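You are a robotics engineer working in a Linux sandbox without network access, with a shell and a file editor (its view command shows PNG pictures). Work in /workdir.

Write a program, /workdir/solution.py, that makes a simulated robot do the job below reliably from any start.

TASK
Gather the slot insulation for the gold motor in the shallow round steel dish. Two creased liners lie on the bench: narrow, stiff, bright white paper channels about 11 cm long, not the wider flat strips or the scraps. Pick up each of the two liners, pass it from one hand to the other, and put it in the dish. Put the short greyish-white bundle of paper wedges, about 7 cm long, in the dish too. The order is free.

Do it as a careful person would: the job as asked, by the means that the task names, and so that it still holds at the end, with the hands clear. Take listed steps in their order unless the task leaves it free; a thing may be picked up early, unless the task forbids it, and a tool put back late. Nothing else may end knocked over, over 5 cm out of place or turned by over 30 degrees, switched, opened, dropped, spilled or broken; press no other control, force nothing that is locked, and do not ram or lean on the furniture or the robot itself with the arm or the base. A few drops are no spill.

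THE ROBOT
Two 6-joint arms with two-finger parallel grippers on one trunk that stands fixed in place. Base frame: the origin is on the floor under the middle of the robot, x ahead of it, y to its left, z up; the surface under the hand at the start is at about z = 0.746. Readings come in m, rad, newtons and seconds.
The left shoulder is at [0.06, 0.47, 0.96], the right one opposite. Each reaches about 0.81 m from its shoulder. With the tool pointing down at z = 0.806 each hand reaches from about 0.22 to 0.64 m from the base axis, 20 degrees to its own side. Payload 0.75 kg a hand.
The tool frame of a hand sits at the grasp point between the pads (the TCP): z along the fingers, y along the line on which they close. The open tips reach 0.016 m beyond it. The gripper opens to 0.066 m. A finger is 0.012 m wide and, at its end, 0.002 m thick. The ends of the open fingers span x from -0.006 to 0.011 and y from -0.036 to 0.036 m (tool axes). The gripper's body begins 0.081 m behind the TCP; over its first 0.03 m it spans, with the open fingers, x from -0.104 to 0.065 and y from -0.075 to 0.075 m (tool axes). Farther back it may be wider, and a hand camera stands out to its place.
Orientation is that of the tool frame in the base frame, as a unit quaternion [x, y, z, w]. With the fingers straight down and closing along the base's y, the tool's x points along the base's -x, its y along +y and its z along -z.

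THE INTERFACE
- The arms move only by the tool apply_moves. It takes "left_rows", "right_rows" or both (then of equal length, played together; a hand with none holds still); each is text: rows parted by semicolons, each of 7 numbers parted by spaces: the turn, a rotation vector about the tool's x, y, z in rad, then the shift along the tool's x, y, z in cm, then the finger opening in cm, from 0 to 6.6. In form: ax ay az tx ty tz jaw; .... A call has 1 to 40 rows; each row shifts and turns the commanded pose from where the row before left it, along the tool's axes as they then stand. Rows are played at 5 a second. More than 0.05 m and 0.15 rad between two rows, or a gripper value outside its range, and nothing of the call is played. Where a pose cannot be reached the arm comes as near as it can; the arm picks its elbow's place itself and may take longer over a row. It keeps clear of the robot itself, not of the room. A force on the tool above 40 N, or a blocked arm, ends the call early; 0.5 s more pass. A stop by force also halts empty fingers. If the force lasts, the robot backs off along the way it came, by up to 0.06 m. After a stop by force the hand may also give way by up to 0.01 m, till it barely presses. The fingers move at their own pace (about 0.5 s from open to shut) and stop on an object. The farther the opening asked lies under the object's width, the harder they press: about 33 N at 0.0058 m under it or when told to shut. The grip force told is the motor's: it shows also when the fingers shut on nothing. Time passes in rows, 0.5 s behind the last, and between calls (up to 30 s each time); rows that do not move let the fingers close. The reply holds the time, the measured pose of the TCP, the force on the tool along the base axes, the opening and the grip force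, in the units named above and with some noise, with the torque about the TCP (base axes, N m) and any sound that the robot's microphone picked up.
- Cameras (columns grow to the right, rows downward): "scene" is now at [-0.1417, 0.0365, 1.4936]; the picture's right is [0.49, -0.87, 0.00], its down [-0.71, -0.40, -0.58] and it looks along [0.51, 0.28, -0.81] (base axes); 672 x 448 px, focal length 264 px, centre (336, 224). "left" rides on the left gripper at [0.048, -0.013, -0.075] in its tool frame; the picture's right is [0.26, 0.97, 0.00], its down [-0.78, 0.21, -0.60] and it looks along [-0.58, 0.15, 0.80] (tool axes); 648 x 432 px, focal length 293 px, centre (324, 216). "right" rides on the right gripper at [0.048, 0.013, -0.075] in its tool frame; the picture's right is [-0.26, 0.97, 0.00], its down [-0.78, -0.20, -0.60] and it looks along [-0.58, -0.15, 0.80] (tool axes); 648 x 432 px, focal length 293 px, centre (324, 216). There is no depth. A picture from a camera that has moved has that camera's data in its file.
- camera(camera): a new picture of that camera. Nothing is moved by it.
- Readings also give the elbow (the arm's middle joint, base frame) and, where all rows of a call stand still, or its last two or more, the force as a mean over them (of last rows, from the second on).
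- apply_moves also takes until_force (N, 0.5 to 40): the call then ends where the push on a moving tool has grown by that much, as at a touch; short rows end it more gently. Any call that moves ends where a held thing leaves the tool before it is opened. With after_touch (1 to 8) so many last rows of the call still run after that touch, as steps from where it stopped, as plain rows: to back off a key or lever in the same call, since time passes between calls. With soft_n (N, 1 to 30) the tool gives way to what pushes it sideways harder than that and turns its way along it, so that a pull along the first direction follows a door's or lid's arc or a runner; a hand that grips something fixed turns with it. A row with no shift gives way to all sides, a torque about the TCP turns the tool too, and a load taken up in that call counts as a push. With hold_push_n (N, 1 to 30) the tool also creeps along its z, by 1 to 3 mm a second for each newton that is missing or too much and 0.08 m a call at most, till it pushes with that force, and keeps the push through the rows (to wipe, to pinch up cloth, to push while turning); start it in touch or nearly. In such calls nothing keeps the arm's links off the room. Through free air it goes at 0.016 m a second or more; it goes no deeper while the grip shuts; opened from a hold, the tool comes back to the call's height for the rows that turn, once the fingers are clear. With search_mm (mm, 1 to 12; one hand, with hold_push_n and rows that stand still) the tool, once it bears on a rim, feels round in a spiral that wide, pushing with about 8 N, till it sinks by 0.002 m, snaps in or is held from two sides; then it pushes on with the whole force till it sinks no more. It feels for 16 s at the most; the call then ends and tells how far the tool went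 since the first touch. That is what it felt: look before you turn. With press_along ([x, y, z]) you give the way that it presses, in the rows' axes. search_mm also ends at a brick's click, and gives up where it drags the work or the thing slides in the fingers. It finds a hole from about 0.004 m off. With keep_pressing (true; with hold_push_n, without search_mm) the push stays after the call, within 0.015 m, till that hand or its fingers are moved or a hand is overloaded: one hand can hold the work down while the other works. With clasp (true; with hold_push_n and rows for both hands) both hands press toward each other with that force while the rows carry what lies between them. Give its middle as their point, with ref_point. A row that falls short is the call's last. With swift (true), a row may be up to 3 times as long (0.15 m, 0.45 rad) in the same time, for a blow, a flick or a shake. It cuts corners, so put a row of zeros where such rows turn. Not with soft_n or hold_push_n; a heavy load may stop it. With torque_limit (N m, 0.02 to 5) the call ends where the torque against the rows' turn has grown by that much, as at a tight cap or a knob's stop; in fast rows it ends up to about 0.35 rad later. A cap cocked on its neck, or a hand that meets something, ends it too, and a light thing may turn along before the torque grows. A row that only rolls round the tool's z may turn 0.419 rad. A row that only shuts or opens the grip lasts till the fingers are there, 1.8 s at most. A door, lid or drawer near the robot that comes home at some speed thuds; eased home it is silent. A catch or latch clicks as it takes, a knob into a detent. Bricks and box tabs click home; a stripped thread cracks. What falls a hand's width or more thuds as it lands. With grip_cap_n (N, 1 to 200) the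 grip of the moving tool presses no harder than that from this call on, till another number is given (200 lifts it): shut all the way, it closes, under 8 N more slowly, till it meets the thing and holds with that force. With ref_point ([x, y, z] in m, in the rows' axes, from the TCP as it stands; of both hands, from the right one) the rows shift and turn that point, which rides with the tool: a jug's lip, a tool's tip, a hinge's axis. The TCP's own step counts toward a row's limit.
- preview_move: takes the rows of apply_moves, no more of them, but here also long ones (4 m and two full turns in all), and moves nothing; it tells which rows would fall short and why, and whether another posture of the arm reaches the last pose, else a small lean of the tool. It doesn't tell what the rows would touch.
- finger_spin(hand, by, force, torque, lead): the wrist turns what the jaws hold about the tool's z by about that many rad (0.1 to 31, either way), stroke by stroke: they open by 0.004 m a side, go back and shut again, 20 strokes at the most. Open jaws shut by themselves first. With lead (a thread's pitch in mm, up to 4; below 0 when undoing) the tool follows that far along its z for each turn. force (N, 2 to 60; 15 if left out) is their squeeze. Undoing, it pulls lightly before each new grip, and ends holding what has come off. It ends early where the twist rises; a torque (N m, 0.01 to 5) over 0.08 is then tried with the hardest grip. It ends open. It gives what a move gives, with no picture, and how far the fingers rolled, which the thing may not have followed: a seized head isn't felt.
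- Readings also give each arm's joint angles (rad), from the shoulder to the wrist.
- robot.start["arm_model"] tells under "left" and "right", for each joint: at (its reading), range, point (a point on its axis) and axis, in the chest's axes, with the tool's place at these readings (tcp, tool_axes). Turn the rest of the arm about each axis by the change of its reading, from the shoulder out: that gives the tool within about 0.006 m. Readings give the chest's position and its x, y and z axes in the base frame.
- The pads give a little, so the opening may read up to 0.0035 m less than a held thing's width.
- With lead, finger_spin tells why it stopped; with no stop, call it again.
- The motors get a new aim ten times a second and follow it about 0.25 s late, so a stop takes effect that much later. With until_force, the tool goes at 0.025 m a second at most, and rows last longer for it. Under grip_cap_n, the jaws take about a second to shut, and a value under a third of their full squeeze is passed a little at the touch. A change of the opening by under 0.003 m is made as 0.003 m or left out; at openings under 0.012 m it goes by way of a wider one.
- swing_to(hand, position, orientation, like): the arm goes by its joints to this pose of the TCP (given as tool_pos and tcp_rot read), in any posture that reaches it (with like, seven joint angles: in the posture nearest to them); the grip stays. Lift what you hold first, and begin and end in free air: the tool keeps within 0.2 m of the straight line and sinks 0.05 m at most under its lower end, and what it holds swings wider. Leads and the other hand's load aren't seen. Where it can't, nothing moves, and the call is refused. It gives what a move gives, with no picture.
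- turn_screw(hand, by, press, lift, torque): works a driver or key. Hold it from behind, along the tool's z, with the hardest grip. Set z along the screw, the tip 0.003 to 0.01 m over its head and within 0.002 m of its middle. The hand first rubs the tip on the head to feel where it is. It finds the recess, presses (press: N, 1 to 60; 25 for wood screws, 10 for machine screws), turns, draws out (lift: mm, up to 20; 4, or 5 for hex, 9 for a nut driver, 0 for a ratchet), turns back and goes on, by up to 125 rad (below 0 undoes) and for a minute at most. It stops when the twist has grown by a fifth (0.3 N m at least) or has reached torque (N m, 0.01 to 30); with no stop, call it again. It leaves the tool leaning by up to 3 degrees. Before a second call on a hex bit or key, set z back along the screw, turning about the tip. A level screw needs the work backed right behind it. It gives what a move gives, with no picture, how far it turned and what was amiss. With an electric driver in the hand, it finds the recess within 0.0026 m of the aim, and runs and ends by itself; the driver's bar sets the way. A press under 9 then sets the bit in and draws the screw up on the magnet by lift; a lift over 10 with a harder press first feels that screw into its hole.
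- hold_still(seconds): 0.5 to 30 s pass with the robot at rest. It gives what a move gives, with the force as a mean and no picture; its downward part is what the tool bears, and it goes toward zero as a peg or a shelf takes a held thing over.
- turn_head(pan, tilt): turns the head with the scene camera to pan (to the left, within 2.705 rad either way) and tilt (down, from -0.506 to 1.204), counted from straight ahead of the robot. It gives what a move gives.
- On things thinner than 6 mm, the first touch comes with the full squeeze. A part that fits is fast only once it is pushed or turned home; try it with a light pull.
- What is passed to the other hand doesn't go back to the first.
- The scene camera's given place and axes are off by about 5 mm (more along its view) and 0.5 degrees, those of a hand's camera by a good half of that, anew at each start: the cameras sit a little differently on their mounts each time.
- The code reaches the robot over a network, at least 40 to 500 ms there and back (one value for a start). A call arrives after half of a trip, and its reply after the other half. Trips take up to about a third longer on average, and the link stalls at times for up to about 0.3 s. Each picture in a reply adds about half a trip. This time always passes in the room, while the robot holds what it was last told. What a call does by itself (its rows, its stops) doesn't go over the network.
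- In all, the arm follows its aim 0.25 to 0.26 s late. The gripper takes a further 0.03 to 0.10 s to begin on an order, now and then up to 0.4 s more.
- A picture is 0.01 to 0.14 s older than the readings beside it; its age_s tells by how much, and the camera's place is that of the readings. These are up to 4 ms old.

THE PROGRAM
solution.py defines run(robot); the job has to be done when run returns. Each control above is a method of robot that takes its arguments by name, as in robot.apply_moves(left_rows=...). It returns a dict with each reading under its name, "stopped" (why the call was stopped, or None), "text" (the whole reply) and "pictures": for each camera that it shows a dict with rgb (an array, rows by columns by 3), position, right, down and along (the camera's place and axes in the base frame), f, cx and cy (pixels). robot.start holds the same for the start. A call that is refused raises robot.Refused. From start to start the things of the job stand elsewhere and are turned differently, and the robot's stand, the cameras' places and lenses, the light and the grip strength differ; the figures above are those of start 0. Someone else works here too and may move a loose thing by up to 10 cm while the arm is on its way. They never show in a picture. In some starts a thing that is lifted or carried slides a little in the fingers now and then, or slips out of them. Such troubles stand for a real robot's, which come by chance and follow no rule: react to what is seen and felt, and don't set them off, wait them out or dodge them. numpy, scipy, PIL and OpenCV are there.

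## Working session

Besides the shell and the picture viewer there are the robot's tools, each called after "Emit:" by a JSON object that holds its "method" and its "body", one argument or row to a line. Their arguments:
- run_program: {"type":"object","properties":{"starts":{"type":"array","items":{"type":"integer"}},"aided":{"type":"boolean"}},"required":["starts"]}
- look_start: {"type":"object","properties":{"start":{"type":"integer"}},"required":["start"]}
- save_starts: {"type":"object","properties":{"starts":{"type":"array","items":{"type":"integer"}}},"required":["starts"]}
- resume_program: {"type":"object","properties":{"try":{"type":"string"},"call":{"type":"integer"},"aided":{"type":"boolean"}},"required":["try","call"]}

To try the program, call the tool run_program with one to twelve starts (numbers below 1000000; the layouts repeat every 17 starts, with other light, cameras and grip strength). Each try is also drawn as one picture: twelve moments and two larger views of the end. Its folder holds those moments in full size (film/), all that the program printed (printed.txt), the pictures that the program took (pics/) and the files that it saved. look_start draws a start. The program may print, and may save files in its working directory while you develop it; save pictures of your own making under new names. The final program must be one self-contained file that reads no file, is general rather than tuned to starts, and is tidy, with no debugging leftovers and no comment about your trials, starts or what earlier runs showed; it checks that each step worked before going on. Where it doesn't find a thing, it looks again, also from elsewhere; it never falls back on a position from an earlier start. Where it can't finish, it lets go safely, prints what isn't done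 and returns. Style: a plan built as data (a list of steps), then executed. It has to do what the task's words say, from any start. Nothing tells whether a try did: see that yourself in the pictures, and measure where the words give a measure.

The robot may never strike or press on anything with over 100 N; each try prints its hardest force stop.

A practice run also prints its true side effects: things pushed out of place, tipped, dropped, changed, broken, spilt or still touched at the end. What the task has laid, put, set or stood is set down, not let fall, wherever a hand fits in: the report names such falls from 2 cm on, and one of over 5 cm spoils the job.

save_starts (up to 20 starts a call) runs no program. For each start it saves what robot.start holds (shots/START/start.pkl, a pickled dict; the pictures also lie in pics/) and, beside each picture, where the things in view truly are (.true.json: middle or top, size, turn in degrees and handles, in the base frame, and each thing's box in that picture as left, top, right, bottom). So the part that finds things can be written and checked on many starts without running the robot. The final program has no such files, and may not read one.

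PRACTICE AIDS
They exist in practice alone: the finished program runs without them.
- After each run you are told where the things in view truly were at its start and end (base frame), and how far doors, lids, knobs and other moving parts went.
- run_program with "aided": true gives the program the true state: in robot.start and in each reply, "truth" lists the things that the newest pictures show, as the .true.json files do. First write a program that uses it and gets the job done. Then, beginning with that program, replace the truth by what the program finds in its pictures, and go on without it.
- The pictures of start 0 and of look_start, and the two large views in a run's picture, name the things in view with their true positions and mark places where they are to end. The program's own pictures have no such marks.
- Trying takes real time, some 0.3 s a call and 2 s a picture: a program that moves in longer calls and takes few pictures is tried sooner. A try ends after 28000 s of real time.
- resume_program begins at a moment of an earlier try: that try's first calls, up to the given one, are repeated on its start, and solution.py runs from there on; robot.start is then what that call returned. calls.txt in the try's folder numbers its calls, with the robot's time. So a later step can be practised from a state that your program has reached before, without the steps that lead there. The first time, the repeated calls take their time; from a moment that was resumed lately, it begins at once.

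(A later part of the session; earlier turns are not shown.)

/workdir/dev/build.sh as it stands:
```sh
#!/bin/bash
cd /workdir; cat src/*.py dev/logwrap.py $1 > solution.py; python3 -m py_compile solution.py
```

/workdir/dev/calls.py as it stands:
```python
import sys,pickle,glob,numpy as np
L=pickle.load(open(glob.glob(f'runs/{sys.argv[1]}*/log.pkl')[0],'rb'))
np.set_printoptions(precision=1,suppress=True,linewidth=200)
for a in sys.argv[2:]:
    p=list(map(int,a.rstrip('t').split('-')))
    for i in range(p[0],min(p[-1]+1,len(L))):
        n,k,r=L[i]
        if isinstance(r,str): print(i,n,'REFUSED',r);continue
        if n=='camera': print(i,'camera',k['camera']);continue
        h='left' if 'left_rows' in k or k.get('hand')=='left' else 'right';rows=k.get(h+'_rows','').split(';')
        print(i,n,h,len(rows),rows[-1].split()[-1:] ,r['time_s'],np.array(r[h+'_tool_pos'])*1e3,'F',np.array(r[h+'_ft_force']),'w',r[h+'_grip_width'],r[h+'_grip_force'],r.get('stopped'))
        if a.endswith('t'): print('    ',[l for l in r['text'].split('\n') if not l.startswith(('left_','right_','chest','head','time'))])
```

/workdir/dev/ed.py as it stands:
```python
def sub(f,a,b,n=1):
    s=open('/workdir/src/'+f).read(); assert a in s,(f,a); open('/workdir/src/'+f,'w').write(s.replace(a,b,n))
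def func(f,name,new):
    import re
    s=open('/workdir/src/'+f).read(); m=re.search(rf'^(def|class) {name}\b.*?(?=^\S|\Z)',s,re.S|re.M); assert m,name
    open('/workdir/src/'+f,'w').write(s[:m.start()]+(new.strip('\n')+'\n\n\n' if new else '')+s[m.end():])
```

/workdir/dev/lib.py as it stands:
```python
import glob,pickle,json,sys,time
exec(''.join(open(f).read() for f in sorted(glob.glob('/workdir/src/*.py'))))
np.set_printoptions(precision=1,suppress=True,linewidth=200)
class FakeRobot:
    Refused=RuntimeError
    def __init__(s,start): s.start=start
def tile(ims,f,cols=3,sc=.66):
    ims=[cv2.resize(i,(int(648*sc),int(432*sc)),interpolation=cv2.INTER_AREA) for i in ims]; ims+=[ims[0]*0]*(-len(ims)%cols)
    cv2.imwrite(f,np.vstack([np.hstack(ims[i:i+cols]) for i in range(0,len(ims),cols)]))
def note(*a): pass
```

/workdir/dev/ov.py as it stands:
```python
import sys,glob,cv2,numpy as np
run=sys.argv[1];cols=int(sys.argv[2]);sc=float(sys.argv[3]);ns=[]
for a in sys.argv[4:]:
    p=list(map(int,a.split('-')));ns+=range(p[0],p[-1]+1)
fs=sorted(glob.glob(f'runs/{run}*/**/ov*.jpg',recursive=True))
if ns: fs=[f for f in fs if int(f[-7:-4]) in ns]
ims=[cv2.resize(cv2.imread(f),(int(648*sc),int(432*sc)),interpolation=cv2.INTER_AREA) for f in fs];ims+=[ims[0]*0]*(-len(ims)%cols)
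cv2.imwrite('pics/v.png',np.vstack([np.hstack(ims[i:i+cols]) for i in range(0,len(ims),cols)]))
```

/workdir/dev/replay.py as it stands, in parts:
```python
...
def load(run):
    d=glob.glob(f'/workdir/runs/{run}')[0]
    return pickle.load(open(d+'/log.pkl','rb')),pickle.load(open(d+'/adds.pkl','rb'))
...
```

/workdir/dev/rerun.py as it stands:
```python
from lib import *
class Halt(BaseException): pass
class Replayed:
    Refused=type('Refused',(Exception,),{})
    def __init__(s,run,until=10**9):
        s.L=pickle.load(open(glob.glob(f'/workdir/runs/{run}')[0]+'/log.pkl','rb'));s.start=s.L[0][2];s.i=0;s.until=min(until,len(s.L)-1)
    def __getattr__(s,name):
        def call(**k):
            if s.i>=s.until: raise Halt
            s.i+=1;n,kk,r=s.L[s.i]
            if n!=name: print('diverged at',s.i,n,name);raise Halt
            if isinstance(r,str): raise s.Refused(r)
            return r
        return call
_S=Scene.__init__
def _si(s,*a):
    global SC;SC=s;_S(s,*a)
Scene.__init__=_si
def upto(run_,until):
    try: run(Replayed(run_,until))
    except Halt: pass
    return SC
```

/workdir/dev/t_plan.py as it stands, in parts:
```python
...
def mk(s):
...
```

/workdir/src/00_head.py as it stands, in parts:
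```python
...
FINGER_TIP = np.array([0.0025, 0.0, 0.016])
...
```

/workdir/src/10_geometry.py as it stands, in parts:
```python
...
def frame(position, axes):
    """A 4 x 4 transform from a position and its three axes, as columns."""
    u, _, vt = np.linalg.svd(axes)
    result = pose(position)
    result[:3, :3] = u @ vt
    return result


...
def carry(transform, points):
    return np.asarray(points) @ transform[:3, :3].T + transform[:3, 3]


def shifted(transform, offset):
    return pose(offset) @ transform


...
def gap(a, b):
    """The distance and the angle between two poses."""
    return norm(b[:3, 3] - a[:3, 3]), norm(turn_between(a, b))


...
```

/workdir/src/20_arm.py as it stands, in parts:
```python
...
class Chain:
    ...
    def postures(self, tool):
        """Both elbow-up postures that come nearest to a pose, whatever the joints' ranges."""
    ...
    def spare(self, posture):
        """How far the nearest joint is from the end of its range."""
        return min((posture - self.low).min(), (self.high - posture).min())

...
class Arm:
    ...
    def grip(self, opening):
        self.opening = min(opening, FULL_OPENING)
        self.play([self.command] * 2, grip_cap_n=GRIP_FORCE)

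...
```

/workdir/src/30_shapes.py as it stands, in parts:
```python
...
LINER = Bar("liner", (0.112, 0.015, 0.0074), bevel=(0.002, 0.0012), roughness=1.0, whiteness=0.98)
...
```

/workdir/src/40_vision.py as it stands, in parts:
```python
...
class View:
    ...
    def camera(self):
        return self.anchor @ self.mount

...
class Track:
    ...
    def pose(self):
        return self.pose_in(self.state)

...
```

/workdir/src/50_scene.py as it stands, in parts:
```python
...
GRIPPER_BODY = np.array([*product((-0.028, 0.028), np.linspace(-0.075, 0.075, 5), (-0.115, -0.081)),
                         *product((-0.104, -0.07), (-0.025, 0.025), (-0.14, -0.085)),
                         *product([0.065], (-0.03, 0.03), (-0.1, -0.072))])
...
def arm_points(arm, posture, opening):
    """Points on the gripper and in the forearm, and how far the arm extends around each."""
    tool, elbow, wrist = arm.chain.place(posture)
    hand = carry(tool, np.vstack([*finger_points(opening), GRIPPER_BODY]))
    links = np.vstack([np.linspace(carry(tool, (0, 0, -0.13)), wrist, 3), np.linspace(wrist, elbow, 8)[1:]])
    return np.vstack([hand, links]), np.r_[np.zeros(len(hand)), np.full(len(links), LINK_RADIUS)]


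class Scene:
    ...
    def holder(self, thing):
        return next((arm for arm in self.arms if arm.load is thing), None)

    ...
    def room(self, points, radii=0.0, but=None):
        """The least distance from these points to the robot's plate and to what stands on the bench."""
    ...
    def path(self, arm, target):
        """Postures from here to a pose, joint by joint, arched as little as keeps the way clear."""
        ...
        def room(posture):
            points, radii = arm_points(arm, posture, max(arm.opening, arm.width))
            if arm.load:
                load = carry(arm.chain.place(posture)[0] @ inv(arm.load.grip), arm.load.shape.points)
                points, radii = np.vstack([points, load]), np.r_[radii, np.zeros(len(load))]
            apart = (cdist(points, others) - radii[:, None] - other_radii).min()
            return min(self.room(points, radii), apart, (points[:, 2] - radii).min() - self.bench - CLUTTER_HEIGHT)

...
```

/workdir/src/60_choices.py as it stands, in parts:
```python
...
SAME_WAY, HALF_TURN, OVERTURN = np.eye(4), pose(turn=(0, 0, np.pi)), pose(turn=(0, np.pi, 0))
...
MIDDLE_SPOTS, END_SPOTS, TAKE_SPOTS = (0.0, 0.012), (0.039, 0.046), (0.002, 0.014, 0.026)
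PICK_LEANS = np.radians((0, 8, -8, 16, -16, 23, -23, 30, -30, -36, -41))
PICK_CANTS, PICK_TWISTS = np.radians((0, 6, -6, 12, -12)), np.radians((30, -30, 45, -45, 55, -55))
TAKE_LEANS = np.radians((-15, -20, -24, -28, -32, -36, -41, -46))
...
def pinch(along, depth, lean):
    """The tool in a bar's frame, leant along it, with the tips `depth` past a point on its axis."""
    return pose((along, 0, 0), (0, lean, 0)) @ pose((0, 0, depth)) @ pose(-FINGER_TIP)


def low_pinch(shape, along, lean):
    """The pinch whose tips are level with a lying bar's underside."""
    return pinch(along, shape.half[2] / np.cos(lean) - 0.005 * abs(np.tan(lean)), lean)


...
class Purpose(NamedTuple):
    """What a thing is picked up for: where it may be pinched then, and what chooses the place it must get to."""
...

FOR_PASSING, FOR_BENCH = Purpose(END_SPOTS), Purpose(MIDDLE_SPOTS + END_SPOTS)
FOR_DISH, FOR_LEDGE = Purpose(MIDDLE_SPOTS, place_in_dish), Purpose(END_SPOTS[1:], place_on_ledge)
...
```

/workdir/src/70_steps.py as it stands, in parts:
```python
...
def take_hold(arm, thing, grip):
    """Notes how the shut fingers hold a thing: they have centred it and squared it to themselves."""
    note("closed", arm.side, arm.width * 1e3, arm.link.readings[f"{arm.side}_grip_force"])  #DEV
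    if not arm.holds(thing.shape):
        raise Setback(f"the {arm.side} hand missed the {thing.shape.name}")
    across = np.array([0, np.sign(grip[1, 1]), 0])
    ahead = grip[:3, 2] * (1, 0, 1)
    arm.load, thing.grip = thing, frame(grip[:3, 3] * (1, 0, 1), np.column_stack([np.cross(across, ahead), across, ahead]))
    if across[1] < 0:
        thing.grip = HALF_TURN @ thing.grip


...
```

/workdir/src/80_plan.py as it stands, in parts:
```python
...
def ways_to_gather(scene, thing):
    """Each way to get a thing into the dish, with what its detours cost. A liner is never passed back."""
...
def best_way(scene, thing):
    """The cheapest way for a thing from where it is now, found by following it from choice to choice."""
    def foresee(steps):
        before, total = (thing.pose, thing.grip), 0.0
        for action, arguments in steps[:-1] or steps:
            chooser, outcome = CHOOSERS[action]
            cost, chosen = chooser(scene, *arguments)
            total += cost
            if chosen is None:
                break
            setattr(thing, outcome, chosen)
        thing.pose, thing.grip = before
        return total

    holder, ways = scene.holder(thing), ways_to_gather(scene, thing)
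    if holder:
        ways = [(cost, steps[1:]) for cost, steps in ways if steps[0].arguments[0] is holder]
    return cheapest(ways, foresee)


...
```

```bash
cd /workdir; python3 - <<'E'
import sys; sys.path.insert(0,'dev')
from ed import *
sub('70_steps.py','''    across = np.array([0, np.sign(grip[1, 1]), 0])
    ahead = grip[:3, 2] * (1, 0, 1)
    arm.load, thing.grip = thing, frame(grip[:3, 3] * (1, 0, 1), np.column_stack([np.cross(across, ahead), across, ahead]))
    if across[1] < 0:
        thing.grip = HALF_TURN @ thing.grip
''','''    along, _, depth = carry(grip, FINGER_TIP)
    lean = np.arctan2(-grip[2, 0], grip[2, 2])
    arm.load, thing.grip = thing, shifted(pinch(along * np.sign(grip[1, 1]), 0, lean), (0, 0, depth))
''')
sub('60_choices.py','Purpose(MIDDLE_SPOTS + END_SPOTS)','Purpose(END_SPOTS + MIDDLE_SPOTS)')
sub('80_plan.py','''        ways = [(cost, steps[1:]) for cost, steps in ways if steps[0].arguments[0] is holder]
''','''        ways = [(cost, steps[1:]) for cost, steps in ways if is_done(*steps[0].arguments)]
''')
sub('80_plan.py','''    holder, ways = scene.holder(thing), ways_to_gather(scene, thing)
    if holder:
''','''    def is_done(arm, _, purpose):
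        return arm.load is thing and abs(carry(thing.grip, FINGER_TIP)[0]) > min(purpose.spots) - 0.015

    ways = ways_to_gather(scene, thing)
    if scene.holder(thing):
''')
sub('80_plan.py','is_done','picked_up',2)
E
dev/build.sh
```

```text
(no output)
```

Emit:
{"method": "run_program", "body": {
  "starts": [10009,3002]
}}

```text
start 10009: the program ran to its end; ended at 476 s after 245 calls; force stops 0; side effects: none; picture: runs/030_start10009/film.png
truly, at the start (base frame, m): creased slot liner middle [0.756, -0.537, 0.764], turned 164.0 degrees; steel parts dish middle [0.694, -0.705, 0.781], turned 124.0 degrees; creased slot liner middle [0.574, -0.617, 0.764], turned 141.0 degrees; short wedge bundle middle [0.549, -0.805, 0.767], turned 51.0 degrees
truly, at the end (base frame, m): creased slot liner middle [0.756, -0.537, 0.764], turned 164.0 degrees; steel parts dish middle [0.694, -0.705, 0.781], turned 124.0 degrees; creased slot liner middle [0.702, -0.689, 0.777], turned 67.0 degrees; short wedge bundle middle [0.684, -0.702, 0.784], turned 70.0 degrees
Setback in pick_up: there is no safe pose to pick up the liner
Setback in pick_up: there is no safe pose to pick up the liner
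Setback in pick_up: there is no safe pose to pick up the liner
Setback in pick_up: there is no safe pose to pick up the liner
Not done: a liner is not in the dish; a liner was not passed over.

start 3002: the program ran to its end; ended at 274 s after 143 calls; force stops 0; side effects: none; picture: runs/030_start3002/film.png
truly, at the start (base frame, m): creased slot liner middle [0.402, 0.172, 0.762], turned -133.0 degrees; steel parts dish middle [0.571, -0.04, 0.779], turned 60.0 degrees; creased slot liner middle [0.391, -0.024, 0.762], turned -110.0 degrees; short wedge bundle middle [0.423, -0.22, 0.765], turned 84.0 degrees; open varnish can middle [0.555, -0.343, 0.843], turned 104.0 degrees; paper scrap middle [0.593, -0.154, 0.759], turned 84.0 degrees; paper offcut middle [0.615, -0.128, 0.758], its own corners [[0.602, -0.121, 0.758], [0.602, -0.137, 0.758], [0.628, -0.136, 0.758], [0.627, -0.12, 0.758]], 100% lying open; red wire offcut middle [0.637, -0.211, 0.76], turned 84.0 degrees; white wire offcut middle [0.517, -0.46, 0.759], turned 84.0 degrees; flat steel bar middle [0.578, -0.449, 0.763], turned 137.0 degrees
truly, at the end (base frame, m): creased slot liner middle [0.58, -0.05, 0.775], turned -59.0 degrees; steel parts dish middle [0.571, -0.04, 0.779], turned 60.0 degrees; creased slot liner middle [0.567, -0.03, 0.775], turned -60.0 degrees; short wedge bundle middle [0.553, -0.057, 0.786], turned 128.0 degrees; flat liner blank middle [0.399, -0.585, 0.758], its own corners [[0.424, -0.532, 0.758], [0.391, -0.527, 0.758], [0.374, -0.638, 0.758], [0.408, -0.643, 0.758]], 100% lying open; open varnish can middle [0.555, -0.343, 0.843], turned 104.0 degrees; white wire offcut middle [0.517, -0.46, 0.759], turned 84.0 degrees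; wooden tamping stick middle [0.511, -0.595, 0.765], turned 68.0 degrees; flat steel bar middle [0.578, -0.449, 0.763], turned 137.0 degrees; flat liner blank middle [0.384, -0.719, 0.758], its own corners [[0.404, -0.664, 0.758], [0.371, -0.662, 0.758], [0.364, -0.774, 0.758], [0.398, -0.776, 0.758]], 100% lying open
Both liners and the wedge bundle are in the dish.
```

```bash
cd /workdir; python3 dev/health.py 030; awk '$1>=125' runs/030_start10009/notes.txt | head -24 | cut -c1-170; python3 - <<'E'
import sys; sys.path.insert(0,'dev')
from t_plan import *
sc=mk(10009);c=sc.arms[1].chain
np.set_printoptions(precision=3)
print(c.upper,c.fore,c.flange[0,3],c.shoulder,np.degrees(c.low),np.degrees(c.high),np.degrees(sc.link.robot.start['arm_model']['right']['range']))
E
```

```text
030_start10009 s1 s2 pR1 ER1 pL1 hR1 dR1 pR2 dR2 pR0 ! pR0 ! pR0 ! pR0 ! s1 s2 s3 s4 s5 s6 s1 s2 s3 s4 s5 s6 | 147 SETBACK there is no safe pose to pick up the liner; 161 SETBACK there is no safe pose to pick up the liner; 175 SETBACK there is no safe pose to pick up the liner; 189 SETBACK there is no safe pose to pick up the liner
030_start3002 pL0 hR0 dR0 pL1 hR1 dR1 pR2 dR2 | #25 pick wedge 0.64 d20 sk3 sz4
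125 #25 dish ok 0.94 d [-22.7   6.9   6.5] r [-0.1  0.1  0. ] skew [ 0.2 -1.8  0.3] sz [0.8 1.6] play [ 0.2  0.  -0.2]
127 #26 dish ok 0.91 d [-22.1   6.5   6.2] r [-0.1  0.1  0. ] skew [ 0.2 -1.9  0.3] sz [1.  2.2] play [ 0.2  0.  -0.1]
134 lower [-0.2  0.9  0.1] lag 0.0 Fz 5.4 4.8
134 placed [ -0.2  -1.  -14.5] wanted [  0.    0.  -14.4] [-20.5 -24.5  48.8   1.1  31.3  -1.4]
138 travel right arch 0.0 off [-0.3 -0.2 -1.5] [-46.1 -95.7  93.1   0.2  92.5  -0. ]
139 242s confirm
141 244s survey
143 survey 0 dish [ 693.1 -690.3  774. ] can [ 589.1 -954.3  759.9] [ 757.1 -524.1]
143 plan 0 63.8
143 245s pick_up right 0
144 travel right arch 0.0 off [-0.7  0.4  1.8] [-13.  -35.7  60.6  30.7  37.1 -52.2]
145 #27 liner ok 0.98 d [  1.4 -11.6  -4.8] r [ 0.3  0.5 -2.9] skew [ 1.7 -0.  -0.7] sz [ 0.  -0.3] play [-0.  0. -0.]
147 #28 liner ok 0.97 d [  2.5 -12.5  -4.2] r [-0.   0.6 -3.1] skew [ 2.2 -0.4 -0.8] sz [-0.1  0.2] play [0.1 0.1 0.1]
147 SETBACK there is no safe pose to pick up the liner
147 257s withdraw
154 travel right arch 0.0 off [ 1.1  0.1 -0.1] [-45.7 -95.6  92.7   0.1  92.7  -0.2]
155 271s survey
157 survey 0 dish [ 698.5 -693.3  771.9] can [ 586.5 -957.3  759.9] [ 757.1 -524.1]
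157 plan 0 64.69
157 272s pick_up right 0
158 travel right arch 0.0 off [-1.5 -0.4  0.5] [-13.2 -35.5  60.6  30.9  37.4 -52.2]
159 #29 liner ok 0.98 d [  0.9 -12.   -4.6] r [ 0.3  0.5 -3.2] skew [ 1.8 -0.  -0.8] sz [ 0.  -0.4] play [-0.  0. -0.]
161 #30 liner ok 0.97 d [  2.9 -12.4  -4.4] r [-0.1  0.7 -3.8] skew [ 2.2 -0.5 -1.1] sz [0.1 0.3] play [ 0.2  0.1 -0.2]
161 SETBACK there is no safe pose to pick up the liner
0.30590398820544995 0.3000214325677418 0.19970966426289938 [ 0.06 -0.47  0.96] [-175.    -182.785   14.324 -175.    -105.    -175.   ] [175.     -8.785 166.801 175.    126.    175.   ] [[-175.  175.]
 [-104.   70.]
 [   0.    0.]
 [   2.  178.]
 [-175.  175.]
 [-105.  126.]
 [-175.  175.]]
```

```bash
cd /workdir; cat > dev/t_far.py <<'E'
from rerun import *
import lib
_g=lib.grip_to_pick
def g(sc,a,th,p,like=None,skew=SAME_WAY):
    r=_g(sc,a,th,p,like,skew)
    if like is not None and r.option is None:
        np.set_printoptions(precision=3)
        print(th.pose[:3,3],sc.bench,'like',np.degrees(np.arcsin(-like[2,0])),np.degrees(np.arctan(like[0,1]/like[1,1])))
        for ln,tw,end in product((-36,-41,-46),(-45,-55,-62,45,55,62),(SAME_WAY,HALF_TURN)):
            gr=end@pose((.012,0,0),(0,0,np.radians(tw)))@low_pinch(LINER,0,np.radians(ln))
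            if gap(like,gr)[1]>.4: continue
            tool=th.pose@gr@inv(skew);po=a.chain.postures(tool)[0]
            print(ln,tw,'reach',round(norm(tool[:3,3]-tool[:3,2]*.2-a.chain.shoulder),3),'spare',round(a.chain.spare(po),3),np.degrees(po[1:3]),'room',round(sc.room(*arm_points(a,po,.066),th),3),'body',round(carry(tool,GRIPPER_BODY)[:,2].min()-sc.bench,3))
    return r
lib.grip_to_pick=g
upto('030_start10009',148)
E
python3 dev/t_far.py
```

```text
[ 0.76  -0.537  0.762] 0.7599323466240544 like -36.0 -54.999999999999986
-36 45 reach 0.615 spare -0.25 [2.176 0.   ] room 0.01 body 0.034
-36 55 reach 0.6 spare -0.059 [-5.401 15.386] room 0.009 body 0.034
-36 62 reach 0.592 spare 0.02 [-9.935 24.585] room 0.009 body 0.034
-41 45 reach 0.605 spare -0.178 [1.242 4.101] room 0.01 body 0.025
-41 55 reach 0.589 spare 0.025 [-10.223  27.42 ] room 0.008 body 0.025
-41 62 reach 0.579 spare 0.083 [-13.545  34.219] room 0.008 body 0.025
-46 45 reach 0.597 spare -0.061 [-5.292 19.82 ] room 0.007 body 0.016
-46 55 reach 0.578 spare 0.067 [-12.602  34.855] room 0.007 body 0.016
-46 62 reach 0.567 spare 0.119 [-15.587  41.038] room 0.008 body 0.017
Setback in pick_up: there is no safe pose to pick up the liner
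```

```bash
cd /workdir; python3 - <<'E'
import sys; sys.path.insert(0,'dev')
from ed import *
f='60_choices.py'
sub(f,'np.radians((30, -30, 45, -45, 55, -55))','np.radians((30, -30, 45, -45, 60, -60))')
sub(f,'30, -30, -36, -41))','30, -30, -36, -41, -46))')
E
dev/build.sh; OUT=.025 python3 dev/t_plan2.py 10009
```

```text
10009 6s | R 1.7 0/46/tw0 LEDGE 0.8 | L 1.6 0/46/tw0 meet 4.0 -41/4 put 3.3 z-4 | R 4.6 -36/9/tw0 put 2.4 z-14 UNFINISHED
```

Emit:
{"method": "run_program", "body": {
  "starts": [10009,3003]
}}

```text
start 10009: the program ran to its end; ended at 566 s after 274 calls; force stops 0; side effects: liner on the floor; liner was dropped, not set down; creased slot liner was let fall 88 cm into its place; picture: runs/031_start10009/film.png
truly, at the start (base frame, m): creased slot liner middle [0.756, -0.537, 0.764], turned 164.0 degrees; steel parts dish middle [0.694, -0.705, 0.781], turned 124.0 degrees; creased slot liner middle [0.574, -0.617, 0.764], turned 141.0 degrees; short wedge bundle middle [0.549, -0.805, 0.767], turned 51.0 degrees
truly, at the end (base frame, m): creased slot liner middle [0.597, -0.204, 0.013], turned 5.0 degrees; steel parts dish middle [0.694, -0.705, 0.781], turned 124.0 degrees; creased slot liner middle [0.702, -0.694, 0.777], turned 69.0 degrees; short wedge bundle middle [0.687, -0.703, 0.784], turned 69.0 degrees
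Setback in pick_up: the right hand missed the liner
Setback in pick_up: the right hand missed the liner
Setback in lay_on_ledge: stopped in row 16 (right hand): the held thing left the tool; the commanded pose is now the measured one
Not done: a liner is not in the dish; a liner was not passed over.

start 3003: the program ran to its end; ended at 295 s after 140 calls; force stops 0; side effects: none; picture: runs/031_start3003/film.png
truly, at the start (base frame, m): creased slot liner middle [0.398, 0.083, 0.751], turned 101.0 degrees; steel parts dish middle [0.482, -0.049, 0.768], turned 80.0 degrees; creased slot liner middle [0.24, 0.034, 0.751], turned -138.0 degrees; short wedge bundle middle [0.417, -0.188, 0.754], turned 85.0 degrees; open varnish can middle [0.552, -0.308, 0.832], turned 105.0 degrees; paper scrap middle [0.586, -0.118, 0.748], turned 85.0 degrees
truly, at the end (base frame, m): creased slot liner middle [0.491, -0.058, 0.764], turned 124.0 degrees; steel parts dish middle [0.482, -0.049, 0.768], turned 80.0 degrees; creased slot liner middle [0.487, -0.049, 0.771], turned 44.0 degrees; short wedge bundle middle [0.478, -0.049, 0.78], turned 167.0 degrees; flat liner blank middle [0.401, -0.553, 0.747], its own corners [[0.425, -0.499, 0.747], [0.391, -0.495, 0.747], [0.377, -0.606, 0.747], [0.41, -0.61, 0.747]], 100% lying open; wooden tamping stick middle [0.513, -0.56, 0.754], turned 69.0 degrees; open varnish can middle [0.552, -0.308, 0.832], turned 105.0 degrees; white wire offcut middle [0.516, -0.425, 0.748], turned 85.0 degrees; flat liner blank middle [0.388, -0.687, 0.747], its own corners [[0.407, -0.632, 0.747], [0.373, -0.631, 0.747], [0.369, -0.742, 0.747], [0.403, -0.744, 0.747]], 100% lying open; flat steel bar middle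 [0.577, -0.414, 0.752], turned 139.0 degrees; flux tin lid middle [0.619, -0.679, 0.801], turned -115.0 degrees
Both liners and the wedge bundle are in the dish.
```

```bash
cd /workdir; awk '$1>=140' runs/031_start10009/notes.txt | grep -v "survey [1-6]" | head -60 | cut -c1-170; python3 dev/ov.py 031_start10009 3 .66 27-38
```

```text
141 #29 liner ok 0.97 d [  1.  -12.2  -3.8] r [ 0.5 -0.1 -0.9] skew [ 1.8 -1.2 -0.2] sz [0.2 0.1] play [-0.1  0.2 -0.1]
147 lower [-0.5  1.2  0.6] lag 0.0 Fz 5.1 5.1
148 #30 liner ok 0.93 d [  1.  -12.   -3.7] r [ 0.7 -0.1 -0.8] skew [ 1.8 -1.2 -0.1] sz [0.2 0.2] play [ 0.   0.  -0.1]
148 touch [ 0.9 -0.7 -0.5] grip [ -42.6  -24.6 -114. ]
149 closed right 0.0 13.5
149 SETBACK the right hand missed the liner
149 264s withdraw
156 travel right arch 0.0 off [-0.2 -0.2  0. ] [-45.8 -95.4  92.5  -0.2  93.1   0.4]
157 278s survey
159 survey 0 dish [ 691.9 -689.3  774. ] can [ 595.9 -961.3  758.5] [ 759.5 -525. ]
159 plan 1 64.11
159 280s pick_up right 1
160 travel right arch 0.0 off [ 0.1  0.4 -3.4] [ -8.4 -37.6  65.6  17.5  28.1 -26.2]
161 #31 liner ok 0.97 d [ -2.4 -10.4  -3.9] r [ 0.4  0.1 -1.5] skew [ 0.5 -1.2 -0.3] sz [ 0.  -0.3] play [-0.  0. -0.]
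163 #32 liner ok 1.0 d [ -1.4 -11.1  -3.3] r [ 0.3  0.1 -1.5] skew [ 0.9 -1.6 -0.4] sz [ 0.  -0.2] play [ 0.1  0.1 -0. ]
166 #33 liner ok 0.99 d [ -1.  -12.2  -3.5] r [ 0.4  0.1 -1.1] skew [ 1.4 -1.7 -0. ] sz [ 0.1 -0.2] play [-0.   0.3 -0.1]
171 lower [ 0.4 -1.3  0.6] lag 1.88 Fz 6.2 4.9
172 #34 liner ok 0.96 d [ -1.1 -12.1  -3.6] r [ 0.7 -0.1 -0.7] skew [ 1.3 -1.6  0.1] sz [ 0.2 -0.2] play [-0.2  0.1 -0.2]
172 touch [-1.2  1.  -0.7] grip [ -37.5  -21.6 -115.4]
173 closed right 0.0 3.7
173 SETBACK the right hand missed the liner
173 305s withdraw
180 travel right arch 0.0 off [ 2.6 -2.3  3.1] [-46.  -95.5  92.    0.3  92.6  -0.2]
181 320s survey
183 survey 0 dish [ 699.1 -696.1  769.9] can [ 595.1 -960.1  757.2] [ 756.1 -530.8]
183 plan 1 34.63
183 321s pick_up right 1
184 travel right arch 0.0 off [ 0.7 -1.5 -0. ] [-19.8 -32.6  52.9  29.7  50.2 -85.3]
185 #35 liner ok 0.99 d [-3.7 -5.   0.1] r [ 0.3  0.1 -1.8] skew [ 0.9  0.5 -0.2] sz [0.  0.1] play [-0.  0.  0.]
187 #36 liner ok 0.98 d [-1.4 -6.2 -0.6] r [ 0.1  0.3 -1.4] skew [ 1.8  0.7 -0. ] sz [-0.1  0.9] play [-0.   0.2 -0. ]
190 #37 liner ok 0.95 d [-0.2 -6.6  0.2] r [-0.1  0.8 -0.8] skew [2.  0.4 0.7] sz [-0.2  1. ] play [0.4 0.3 0.3]
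199 lower [1.  0.4 1.4] lag 9.11 Fz 8.5 4.9
200 #38 liner ok 0.95 d [ 0.3 -6.4  0.4] r [-0.1  1.1 -0.7] skew [2.1 0.2 0.8] sz [-0.3  1. ] play [0.4 0.2 0. ]
200 touch [ 0.6  0.4 -1.5] grip [ 54.2  17.5 166.8]
201 closed right 14.1 14.6
202 353s lay_on_ledge right 1
203 SETBACK stopped in row 16 (right hand): the held thing left the tool; the commanded pose is now the measured one
203 357s withdraw
209 travel right arch 0.0 off [ 3.9 -1.8  3.2] [-45.5 -95.6  92.1   0.   92.3   0. ]
210 371s survey
212 survey 0 dish [ 694.7 -690.9  773.6] can [ 590.7 -954.9  759.9] None
217 travel right arch 0.0 off [-5.8  1.2 -4.4] [-11.2 -70.4  80.5   0.1  81.    0.1]
219 travel right arch 0.0 off [-0.5 -2.   1.5] [-46.  -95.6  92.4  -0.2  92.9  -0. ]
221 travel right arch 0.0 off [ 0.   1.8 -1.4] [-11.  -70.   79.4   0.2  80.8  93.9]
223 travel right arch 0.0 off [ 0.6  0.1 -0.3] [-45.7 -95.6  92.7  -0.1  92.7   0.3]
225 travel right arch 0.0 off [-0.  -0.   0.4] [-11.2 -70.1  79.2  -0.   81.1 -93.9]
227 travel right arch 0.0 off [-0.3 -0.   0.7] [-45.9 -95.7  92.6   0.   93.   -0.1]
229 travel left arch 0.0 off [-0.6 -0.8 -0.6] [-59.1 -70.3  79.6   0.1  80.3  -0.2]
231 travel left arch 0.0 off [ 0.2  0.2 -0.5] [ 45.9 -95.3  92.5  -0.   93.1   0.1]
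233 travel left arch 0.0 off [ 0.8 -0.9  1. ] [-59.  -70.1  79.1   0.2  80.7  93.9]
235 travel left arch 0.0 off [-0.2 -0.4  0.5] [ 45.8 -95.8  92.7   0.   92.8   0.2]
236 survey 7 dish [ 694.7 -690.9  773.6] can [ 590.7 -954.9  759.9] None
237 travel left arch 0.0 off [-0.3 -0.   0.9] [-59.  -70.   78.9  -0.   81.4 -94.5]
239 travel left arch 0.0 off [ 0.1  1.5 -0.3] [ 46.2 -95.2  92.4  -0.2  93.    0.4]
240 survey 8 dish [ 694.7 -690.9  773.6] can [ 590.7 -954.9  759.9] None
240 466s confirm
242 468s survey
244 survey 0 dish [ 696.8 -694.1  772.4] can [ 584.8 -958.1  759.9] None
249 travel right arch 0.0 off [-0.7 -0.3 -1. ] [-11.4 -70.2  79.6   0.1  80.7   0.1]
251 travel right arch 0.0 off [ 0.1 -0.6 -0.3] [-45.7 -95.6  92.7  -0.3  92.7   0.1]
```

View /workdir/pics/v.png

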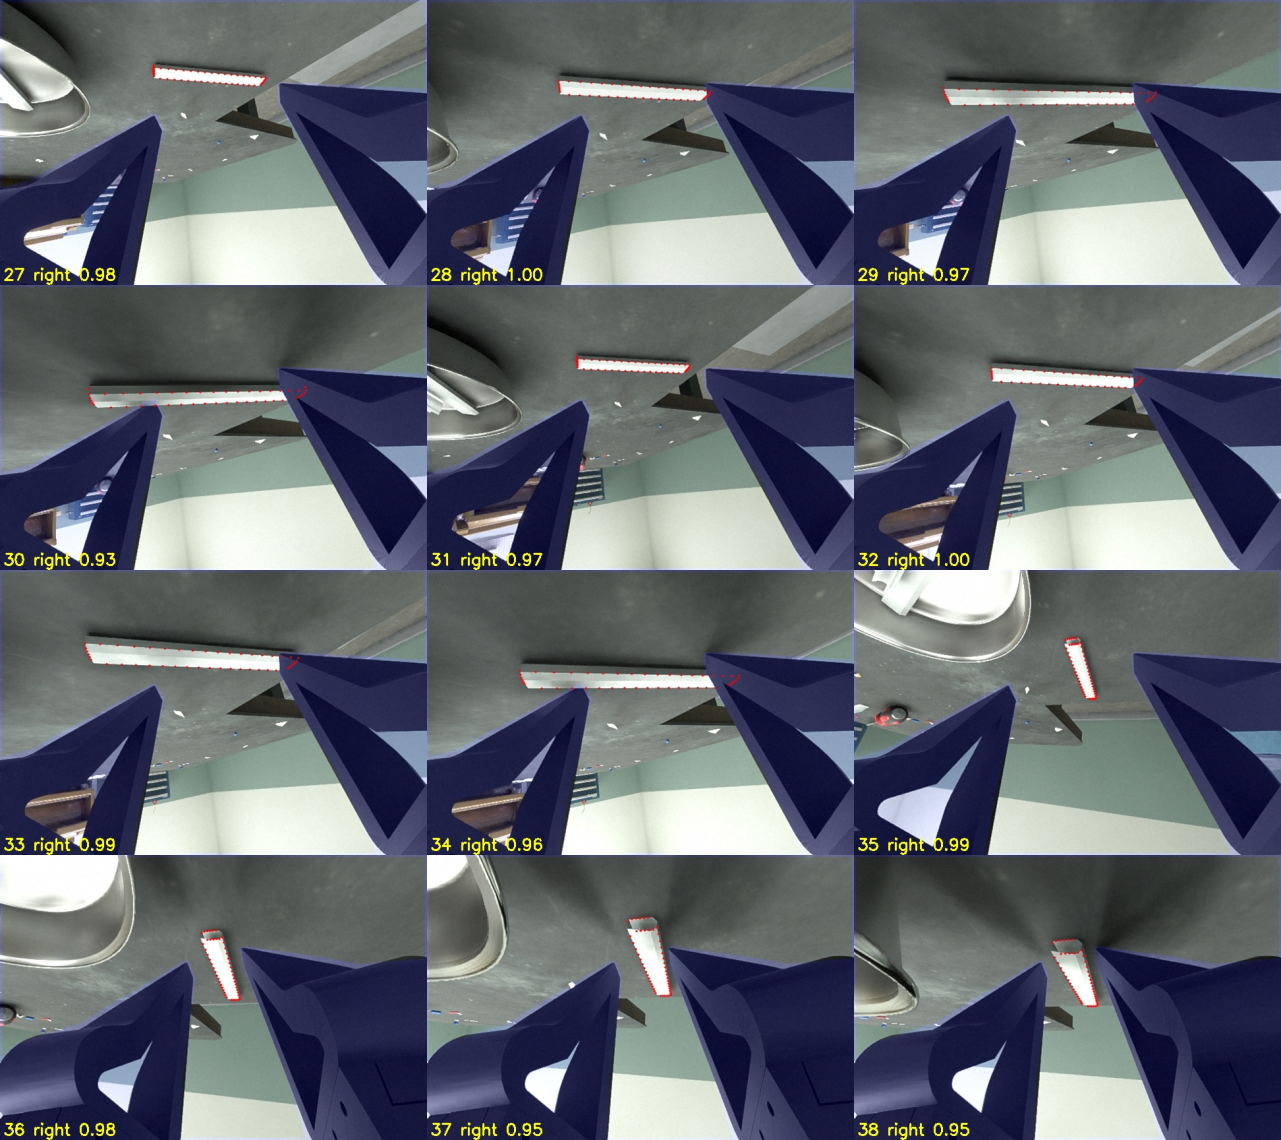

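```bash
cd /workdir; python3 dev/calls.py 031_start10009 196-205; cat runs/031_start10009/printed.txt; python3 - <<'E'
import pickle,numpy as np
L=pickle.load(open('runs/031_start10009/log.pkl','rb'))
print(L[203][2]['text'][:600]); print(L[203][1]['right_rows'].replace('; ','\n')[:2200])
E
```

```text
196 apply_moves right 3 ['2.900000'] 344.5 [ 719.1 -574.2  781.3] F [1.9 0.6 6.4] w 0.0288 0.9 None
197 apply_moves right 3 ['2.900000'] 345.7 [ 719.1 -574.4  781.3] F [ 5.  -0.8  6.6] w 0.0291 0.5 None
198 apply_moves right 3 ['2.900000'] 346.8 [ 719.1 -574.4  781. ] F [18.9 -5.9  6. ] w 0.0288 0.9 None
199 apply_moves right 3 ['2.900000'] 348.0 [ 719.2 -574.4  780.9] F [-5.4 -0.5  8.5] w 0.0288 0.0 None
200 camera right
201 apply_moves right 2 ['0.000000'] 350.4 [ 719.1 -574.   779.7] F [-13.2   3.5   7.8] w 0.0141 14.6 None
202 apply_moves right 9 ['0.000000'] 352.7 [ 719.8 -574.7  885.3] F [23.4 -8.3 -3.1] w 0.0141 14.8 None
203 apply_moves right 31 ['0.000000'] 356.9 [ 560.6 -160.8  918.1] F [9.  3.2 2.5] w 0.0 0.2 stopped in row 16 (right hand): the held thing left the tool; the commanded pose is now the measured one
204 hold_still right 1 [] 358.5 [ 560.6 -160.8  918.1] F [7.5 2.8 2.7] w 0.0 0.0 None
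205 apply_moves left 2 ['6.600000'] 359.5 [ 247.8  663.7 1079.1] F [-0.2  0.2 -2. ] w 0.0659 0.1 None
Setback in pick_up: the right hand missed the liner
Setback in pick_up: the right hand missed the liner
Setback in lay_on_ledge: stopped in row 16 (right hand): the held thing left the tool; the commanded pose is now the measured one
Not done: a liner is not in the dish; a liner was not passed over.
time_s: 356.9
left_tool_pos: [0.2478, 0.6637, 1.0791]
left_tcp_rot: [-0.389, 0.921, -0.001, -0.002]
left_ft_force: [-1.0, -0.8, 0.1]
left_ft_torque: [0.03, -0.12, -0.01]
left_grip_width: 0.0659
left_grip_force: 0.0
left_joint angles: [-0.799, -0.291, 0.0, 1.815, 0.0, 1.623, 0.0]
left_elbow: [0.0399, 0.449, 1.2639]
right_tool_pos: [0.5606, -0.1608, 0.9181]
right_tcp_rot: [0.82, -0.502, -0.198, -0.192]
right_ft_force: [9.0, 3.2, 2.5]
right_ft_torque: [-0.22, 0.27, 0.2]
right_grip_width: 0.0
right_grip_force: 0.2
right_joint angles: [0.374, 0.864, 0.0, 0.782, 0.557, 1.443, -1.726]
right_elbow: [0
-0.005893 -0.001094 -0.006904 -0.316903 0.261772 0.152007 0.000000
-0.006906 -0.006838 -0.017933 -1.025574 0.315891 -0.039989 0.000000
-0.022531 -0.003124 -0.025861 -1.055068 0.932087 0.469913 0.000000
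-0.030302 -0.004323 -0.035019 -1.428045 1.241224 0.631718 0.000000
-0.037335 -0.005514 -0.043515 -1.775634 1.505366 0.780482 0.000000
-0.043624 -0.006697 -0.051353 -2.098380 1.721273 0.917125 0.000000
-0.048956 -0.006024 -0.059290 -2.358915 1.881851 1.042702 0.000000
-0.053908 -0.009034 -0.065072 -2.670455 1.999612 1.151314 0.000000
-0.058003 -0.010132 -0.070869 -2.913614 2.065735 1.253472 0.000000
-0.061404 -0.011167 -0.075941 -3.126458 2.084797 1.344165 0.000000
-0.064134 -0.012123 -0.080261 -3.306714 2.060077 1.422955 0.000000
-0.066217 -0.012981 -0.083801 -3.452170 1.995803 1.489272 0.000000
-0.067679 -0.013727 -0.086537 -3.560865 1.897002 1.542462 0.000000
-0.068542 -0.014348 -0.088446 -3.631259 1.769321 1.581847 0.000000
-0.068826 -0.014836 -0.089508 -3.662356 1.618829 1.606773 0.000000
-0.068546 -0.015181 -0.089711 -3.653793 1.451822 1.616651 0.000000
-0.067713 -0.015379 -0.089047 -3.605864 1.274606 1.610994 0.000000
-0.066331 -0.015424 -0.087513 -3.519514 1.093303 1.589441 0.000000
-0.064401 -0.015310 -0.085116 -3.396269 0.913667 1.551769 0.000000
-0.061917 -0.015029 -0.081864 -3.238139 0.740920 1.497895 0.000000
-0.058871 -0.014575 -0.077771 -3.047478 0.579622 1.427870 0.000000
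-0.055252 -0.013937 -0.072854 -2.826825 0.433574 1.341855 0.000000
-0.051049 -0.013105 -0.067133 -2.578729 0.305753 1.240098 0.000000
-0.046248 -0.012069 -0.060626 -2.305569 0.198275 1.122896 0.000000
-0.040839 -0.010818 -0.053351 -2.009375 0.112385 0.990558 0.000000
-0.034813 -0.009345 -0.045323 -1.691666 0.048467 0.843361 0.000000
-0.028164 -0.007645 -0.036550 -1.353295 0.006052 0.681507 0.000000
-0.020889 -0.005721 -0.027037 -0.994322 -0.016176 0.505082 0.000000
-0.012988 -0.003579 -0.016778 -0.613906 -0.020390 0.314022 0.000000
-0.004466 -0.001235 -0.005764 -0.210224 -0.009668 0.108076 0.000000
0.000000 0.000000 0.000000 0.000000 0.000000 0.000000 0.000000
```

View /workdir/runs/031_start10009/film.png

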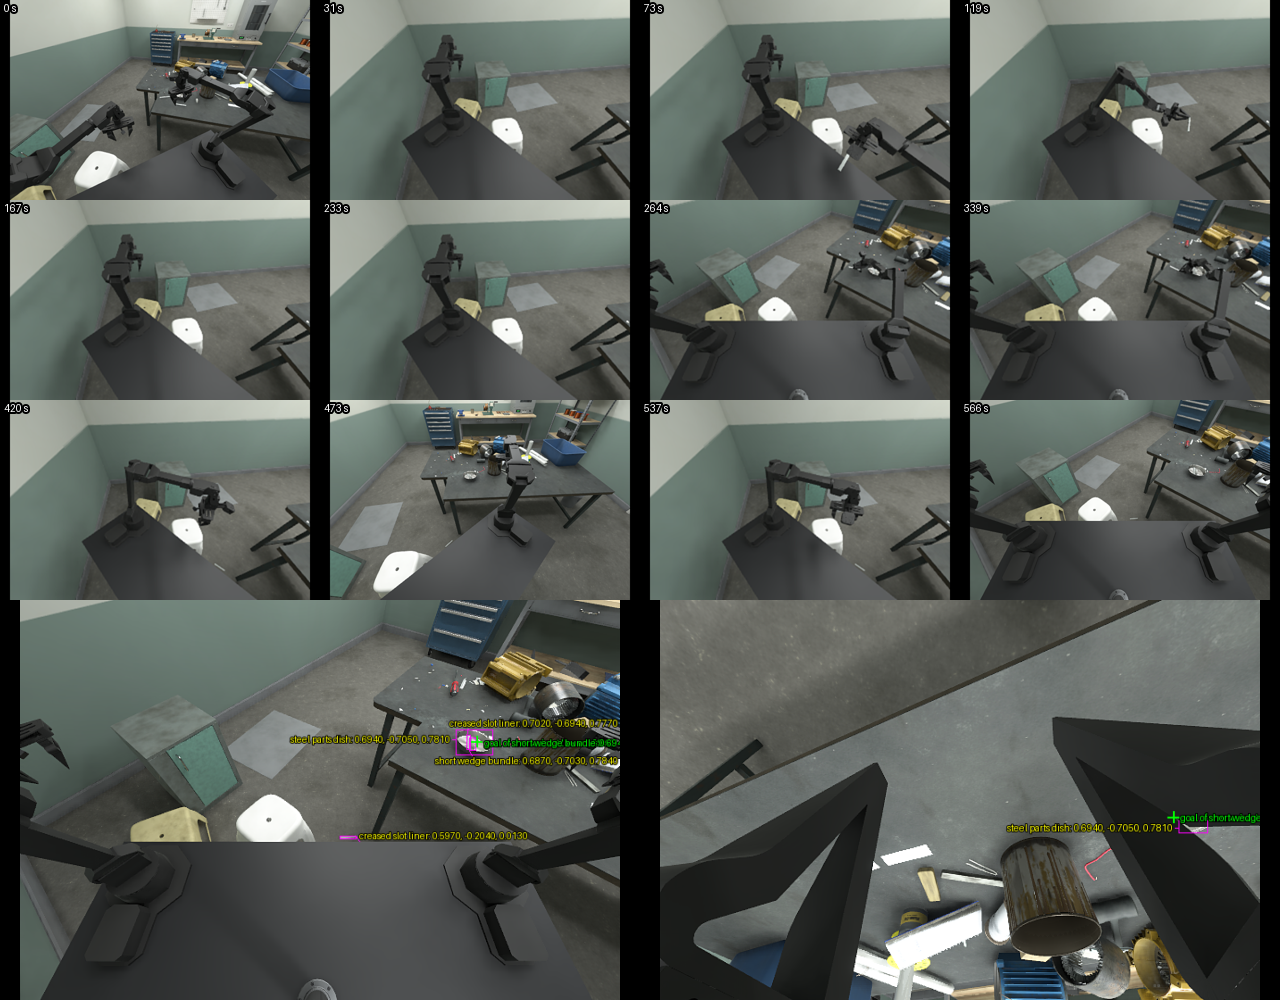

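```bash
cd /workdir; cat > dev/t_cants.py <<'E'
from lib import *
import re,collections
C=collections.defaultdict(list)
for f in sorted(glob.glob('runs/0[123]*/notes.txt')):
    last=None;th=None
    for l in open(f):
        m=re.search(r'pick_up \w+ (\d)',l)
        if m: th='bundle' if m[1]=='2' else 'liner'
        m=re.search(r'touch \[(.*?)\] grip \[(.*?)\]',l)
        if m: last=(np.array(m[1].split(),float),pose(turn=np.radians(np.array(m[2].split(),float))))
        if 'closed' in l and last:
            e,g=last;last=None
            if abs(g[0,1])<.1: C[(th,abs(round(np.degrees(np.arcsin(g[2,1])))),round(np.degrees(np.arctan2(-g[2,0],g[2,2]))))].append(e[2])
for k in sorted(C): print(k,len(C[k]),'z min',min(C[k]),'med',np.median(C[k]).round(1))
E
python3 dev/t_cants.py
```

```text
('bundle', 0, -41) 3 z min -4.6 med -3.5
('bundle', 0, -36) 29 z min -8.7 med -3.3
('bundle', 0, -30) 20 z min -8.2 med -4.0
('bundle', 0, -23) 9 z min -7.8 med -4.6
('bundle', 0, -16) 4 z min -6.0 med -4.1
('bundle', 0, 8) 7 z min -3.6 med -3.0
('bundle', 0, 16) 6 z min -4.3 med -3.6
('bundle', 0, 23) 2 z min -3.7 med -3.4
('bundle', 0, 30) 1 z min -3.7 med -3.7
('bundle', 6, -36) 1 z min -6.7 med -6.7
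('bundle', 12, -30) 1 z min -4.2 med -4.2
('liner', 0, -41) 5 z min -4.5 med -3.7
('liner', 0, -36) 2 z min -2.4 med -2.2
('liner', 0, -30) 3 z min -3.6 med -3.5
('liner', 0, -23) 5 z min -3.4 med -1.6
('liner', 0, -16) 19 z min -4.1 med -2.6
('liner', 0, -8) 24 z min -4.2 med -1.5
('liner', 0, 0) 85 z min -2.8 med -0.8
('liner', 0, 8) 9 z min -1.2 med -0.5
('liner', 6, -30) 1 z min -1.1 med -1.1
('liner', 6, 8) 3 z min -1.0 med -0.8
('liner', 6, 16) 1 z min -0.9 med -0.9
('liner', 12, -36) 1 z min -1.5 med -1.5
('liner', 12, -23) 1 z min -1.5 med -1.5
('liner', 12, -8) 3 z min -0.5 med -0.5
```

```bash
cd /workdir; cat > dev/x_hold.py <<'E'
def _run(robot):
    robot.camera(camera="right")
    for i in range(6):
        s = 1 if i % 2 == 0 else -1
        r = robot.apply_moves(right_rows="; ".join([f"0 0 {0.05*s} 0 0 {-2*s} 0"] * 3))
        print(r["time_s"], r["right_grip_width"], r["right_grip_force"], r["stopped"])
        robot.camera(camera="right")
E
dev/build.sh dev/x_hold.py; sed -n 200,205p runs/031_start10009/calls.txt | cut -c1-120; cat dev/mont.py
```

```text
200 348.1 s camera
201 350.4 s apply_moves
202 352.7 s apply_moves
203 356.9 s apply_moves
204 358.5 s hold_still
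205 359.5 s apply_moves
import sys
from PIL import Image,ImageDraw
def mont(fs,out='pics/v.png',cols=2,sc=1):
    w,h=int(672*sc),int(448*sc)
    im=Image.new('RGB',(w*cols,h*((len(fs)+cols-1)//cols)))
    for i,f in enumerate(fs):
        a=Image.open(f).convert('RGB');a=a.resize((int(a.width*sc),int(a.height*sc)),Image.LANCZOS);ImageDraw.Draw(a).text((3,3),'/'.join(f.split('/')[-3:]),fill=(255,255,0));im.paste(a,(w*(i%cols),h*(i//cols)))
    im.save(out)
if __name__=='__main__': mont(sys.argv[3:],cols=int(sys.argv[1]),sc=float(sys.argv[2]))
```

Emit:
{"method": "resume_program", "body": {
  "try": "031_start10009",
  "call": 202
}}

```text
start 10009: the program ran to its end; ended at 361 s after 13 calls; force stops 0; side effects: liner was dropped, not set down; creased slot liner was let fall 14 cm into its place; picture: runs/032_start10009/film.png
truly, at the start (base frame, m): creased slot liner middle [0.756, -0.537, 0.764], turned 164.0 degrees; steel parts dish middle [0.694, -0.705, 0.781], turned 124.0 degrees; creased slot liner middle [0.574, -0.617, 0.764], turned 141.0 degrees; short wedge bundle middle [0.549, -0.805, 0.767], turned 51.0 degrees
truly, at the end (base frame, m): creased slot liner middle [0.765, -0.545, 0.763], turned -36.0 degrees; steel parts dish middle [0.694, -0.705, 0.781], turned 124.0 degrees; creased slot liner middle [0.702, -0.694, 0.777], turned 69.0 degrees; short wedge bundle middle [0.687, -0.703, 0.784], turned 69.0 degrees; paper scrap middle [0.844, -0.577, 0.761], turned 51.0 degrees; blue sleeve offcut middle [0.991, -0.521, 0.762], turned 51.0 degrees; open varnish can middle [0.593, -0.98, 0.845], turned 71.0 degrees
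354.0 0.0141 14.7 None
355.2 0.0141 15.1 None
356.6 0.0 0.0 stopped in row 1 (right hand): the held thing left the tool; the commanded pose is now the measured one
357.9 0.0 0.1 None
359.1 0.0 0.0 None
360.6 0.0 0.1 None
```

```bash
cd /workdir; ls runs/032_start10009/pics/*.png | head; python3 dev/mont.py 2 1 $(ls runs/032_start10009/pics/*right.png | head -4)
```

```text
runs/032_start10009/pics/238_right.png
runs/032_start10009/pics/240_right.png
runs/032_start10009/pics/242_right.png
runs/032_start10009/pics/244_right.png
runs/032_start10009/pics/246_right.png
runs/032_start10009/pics/248_right.png
runs/032_start10009/pics/250_right.png
```

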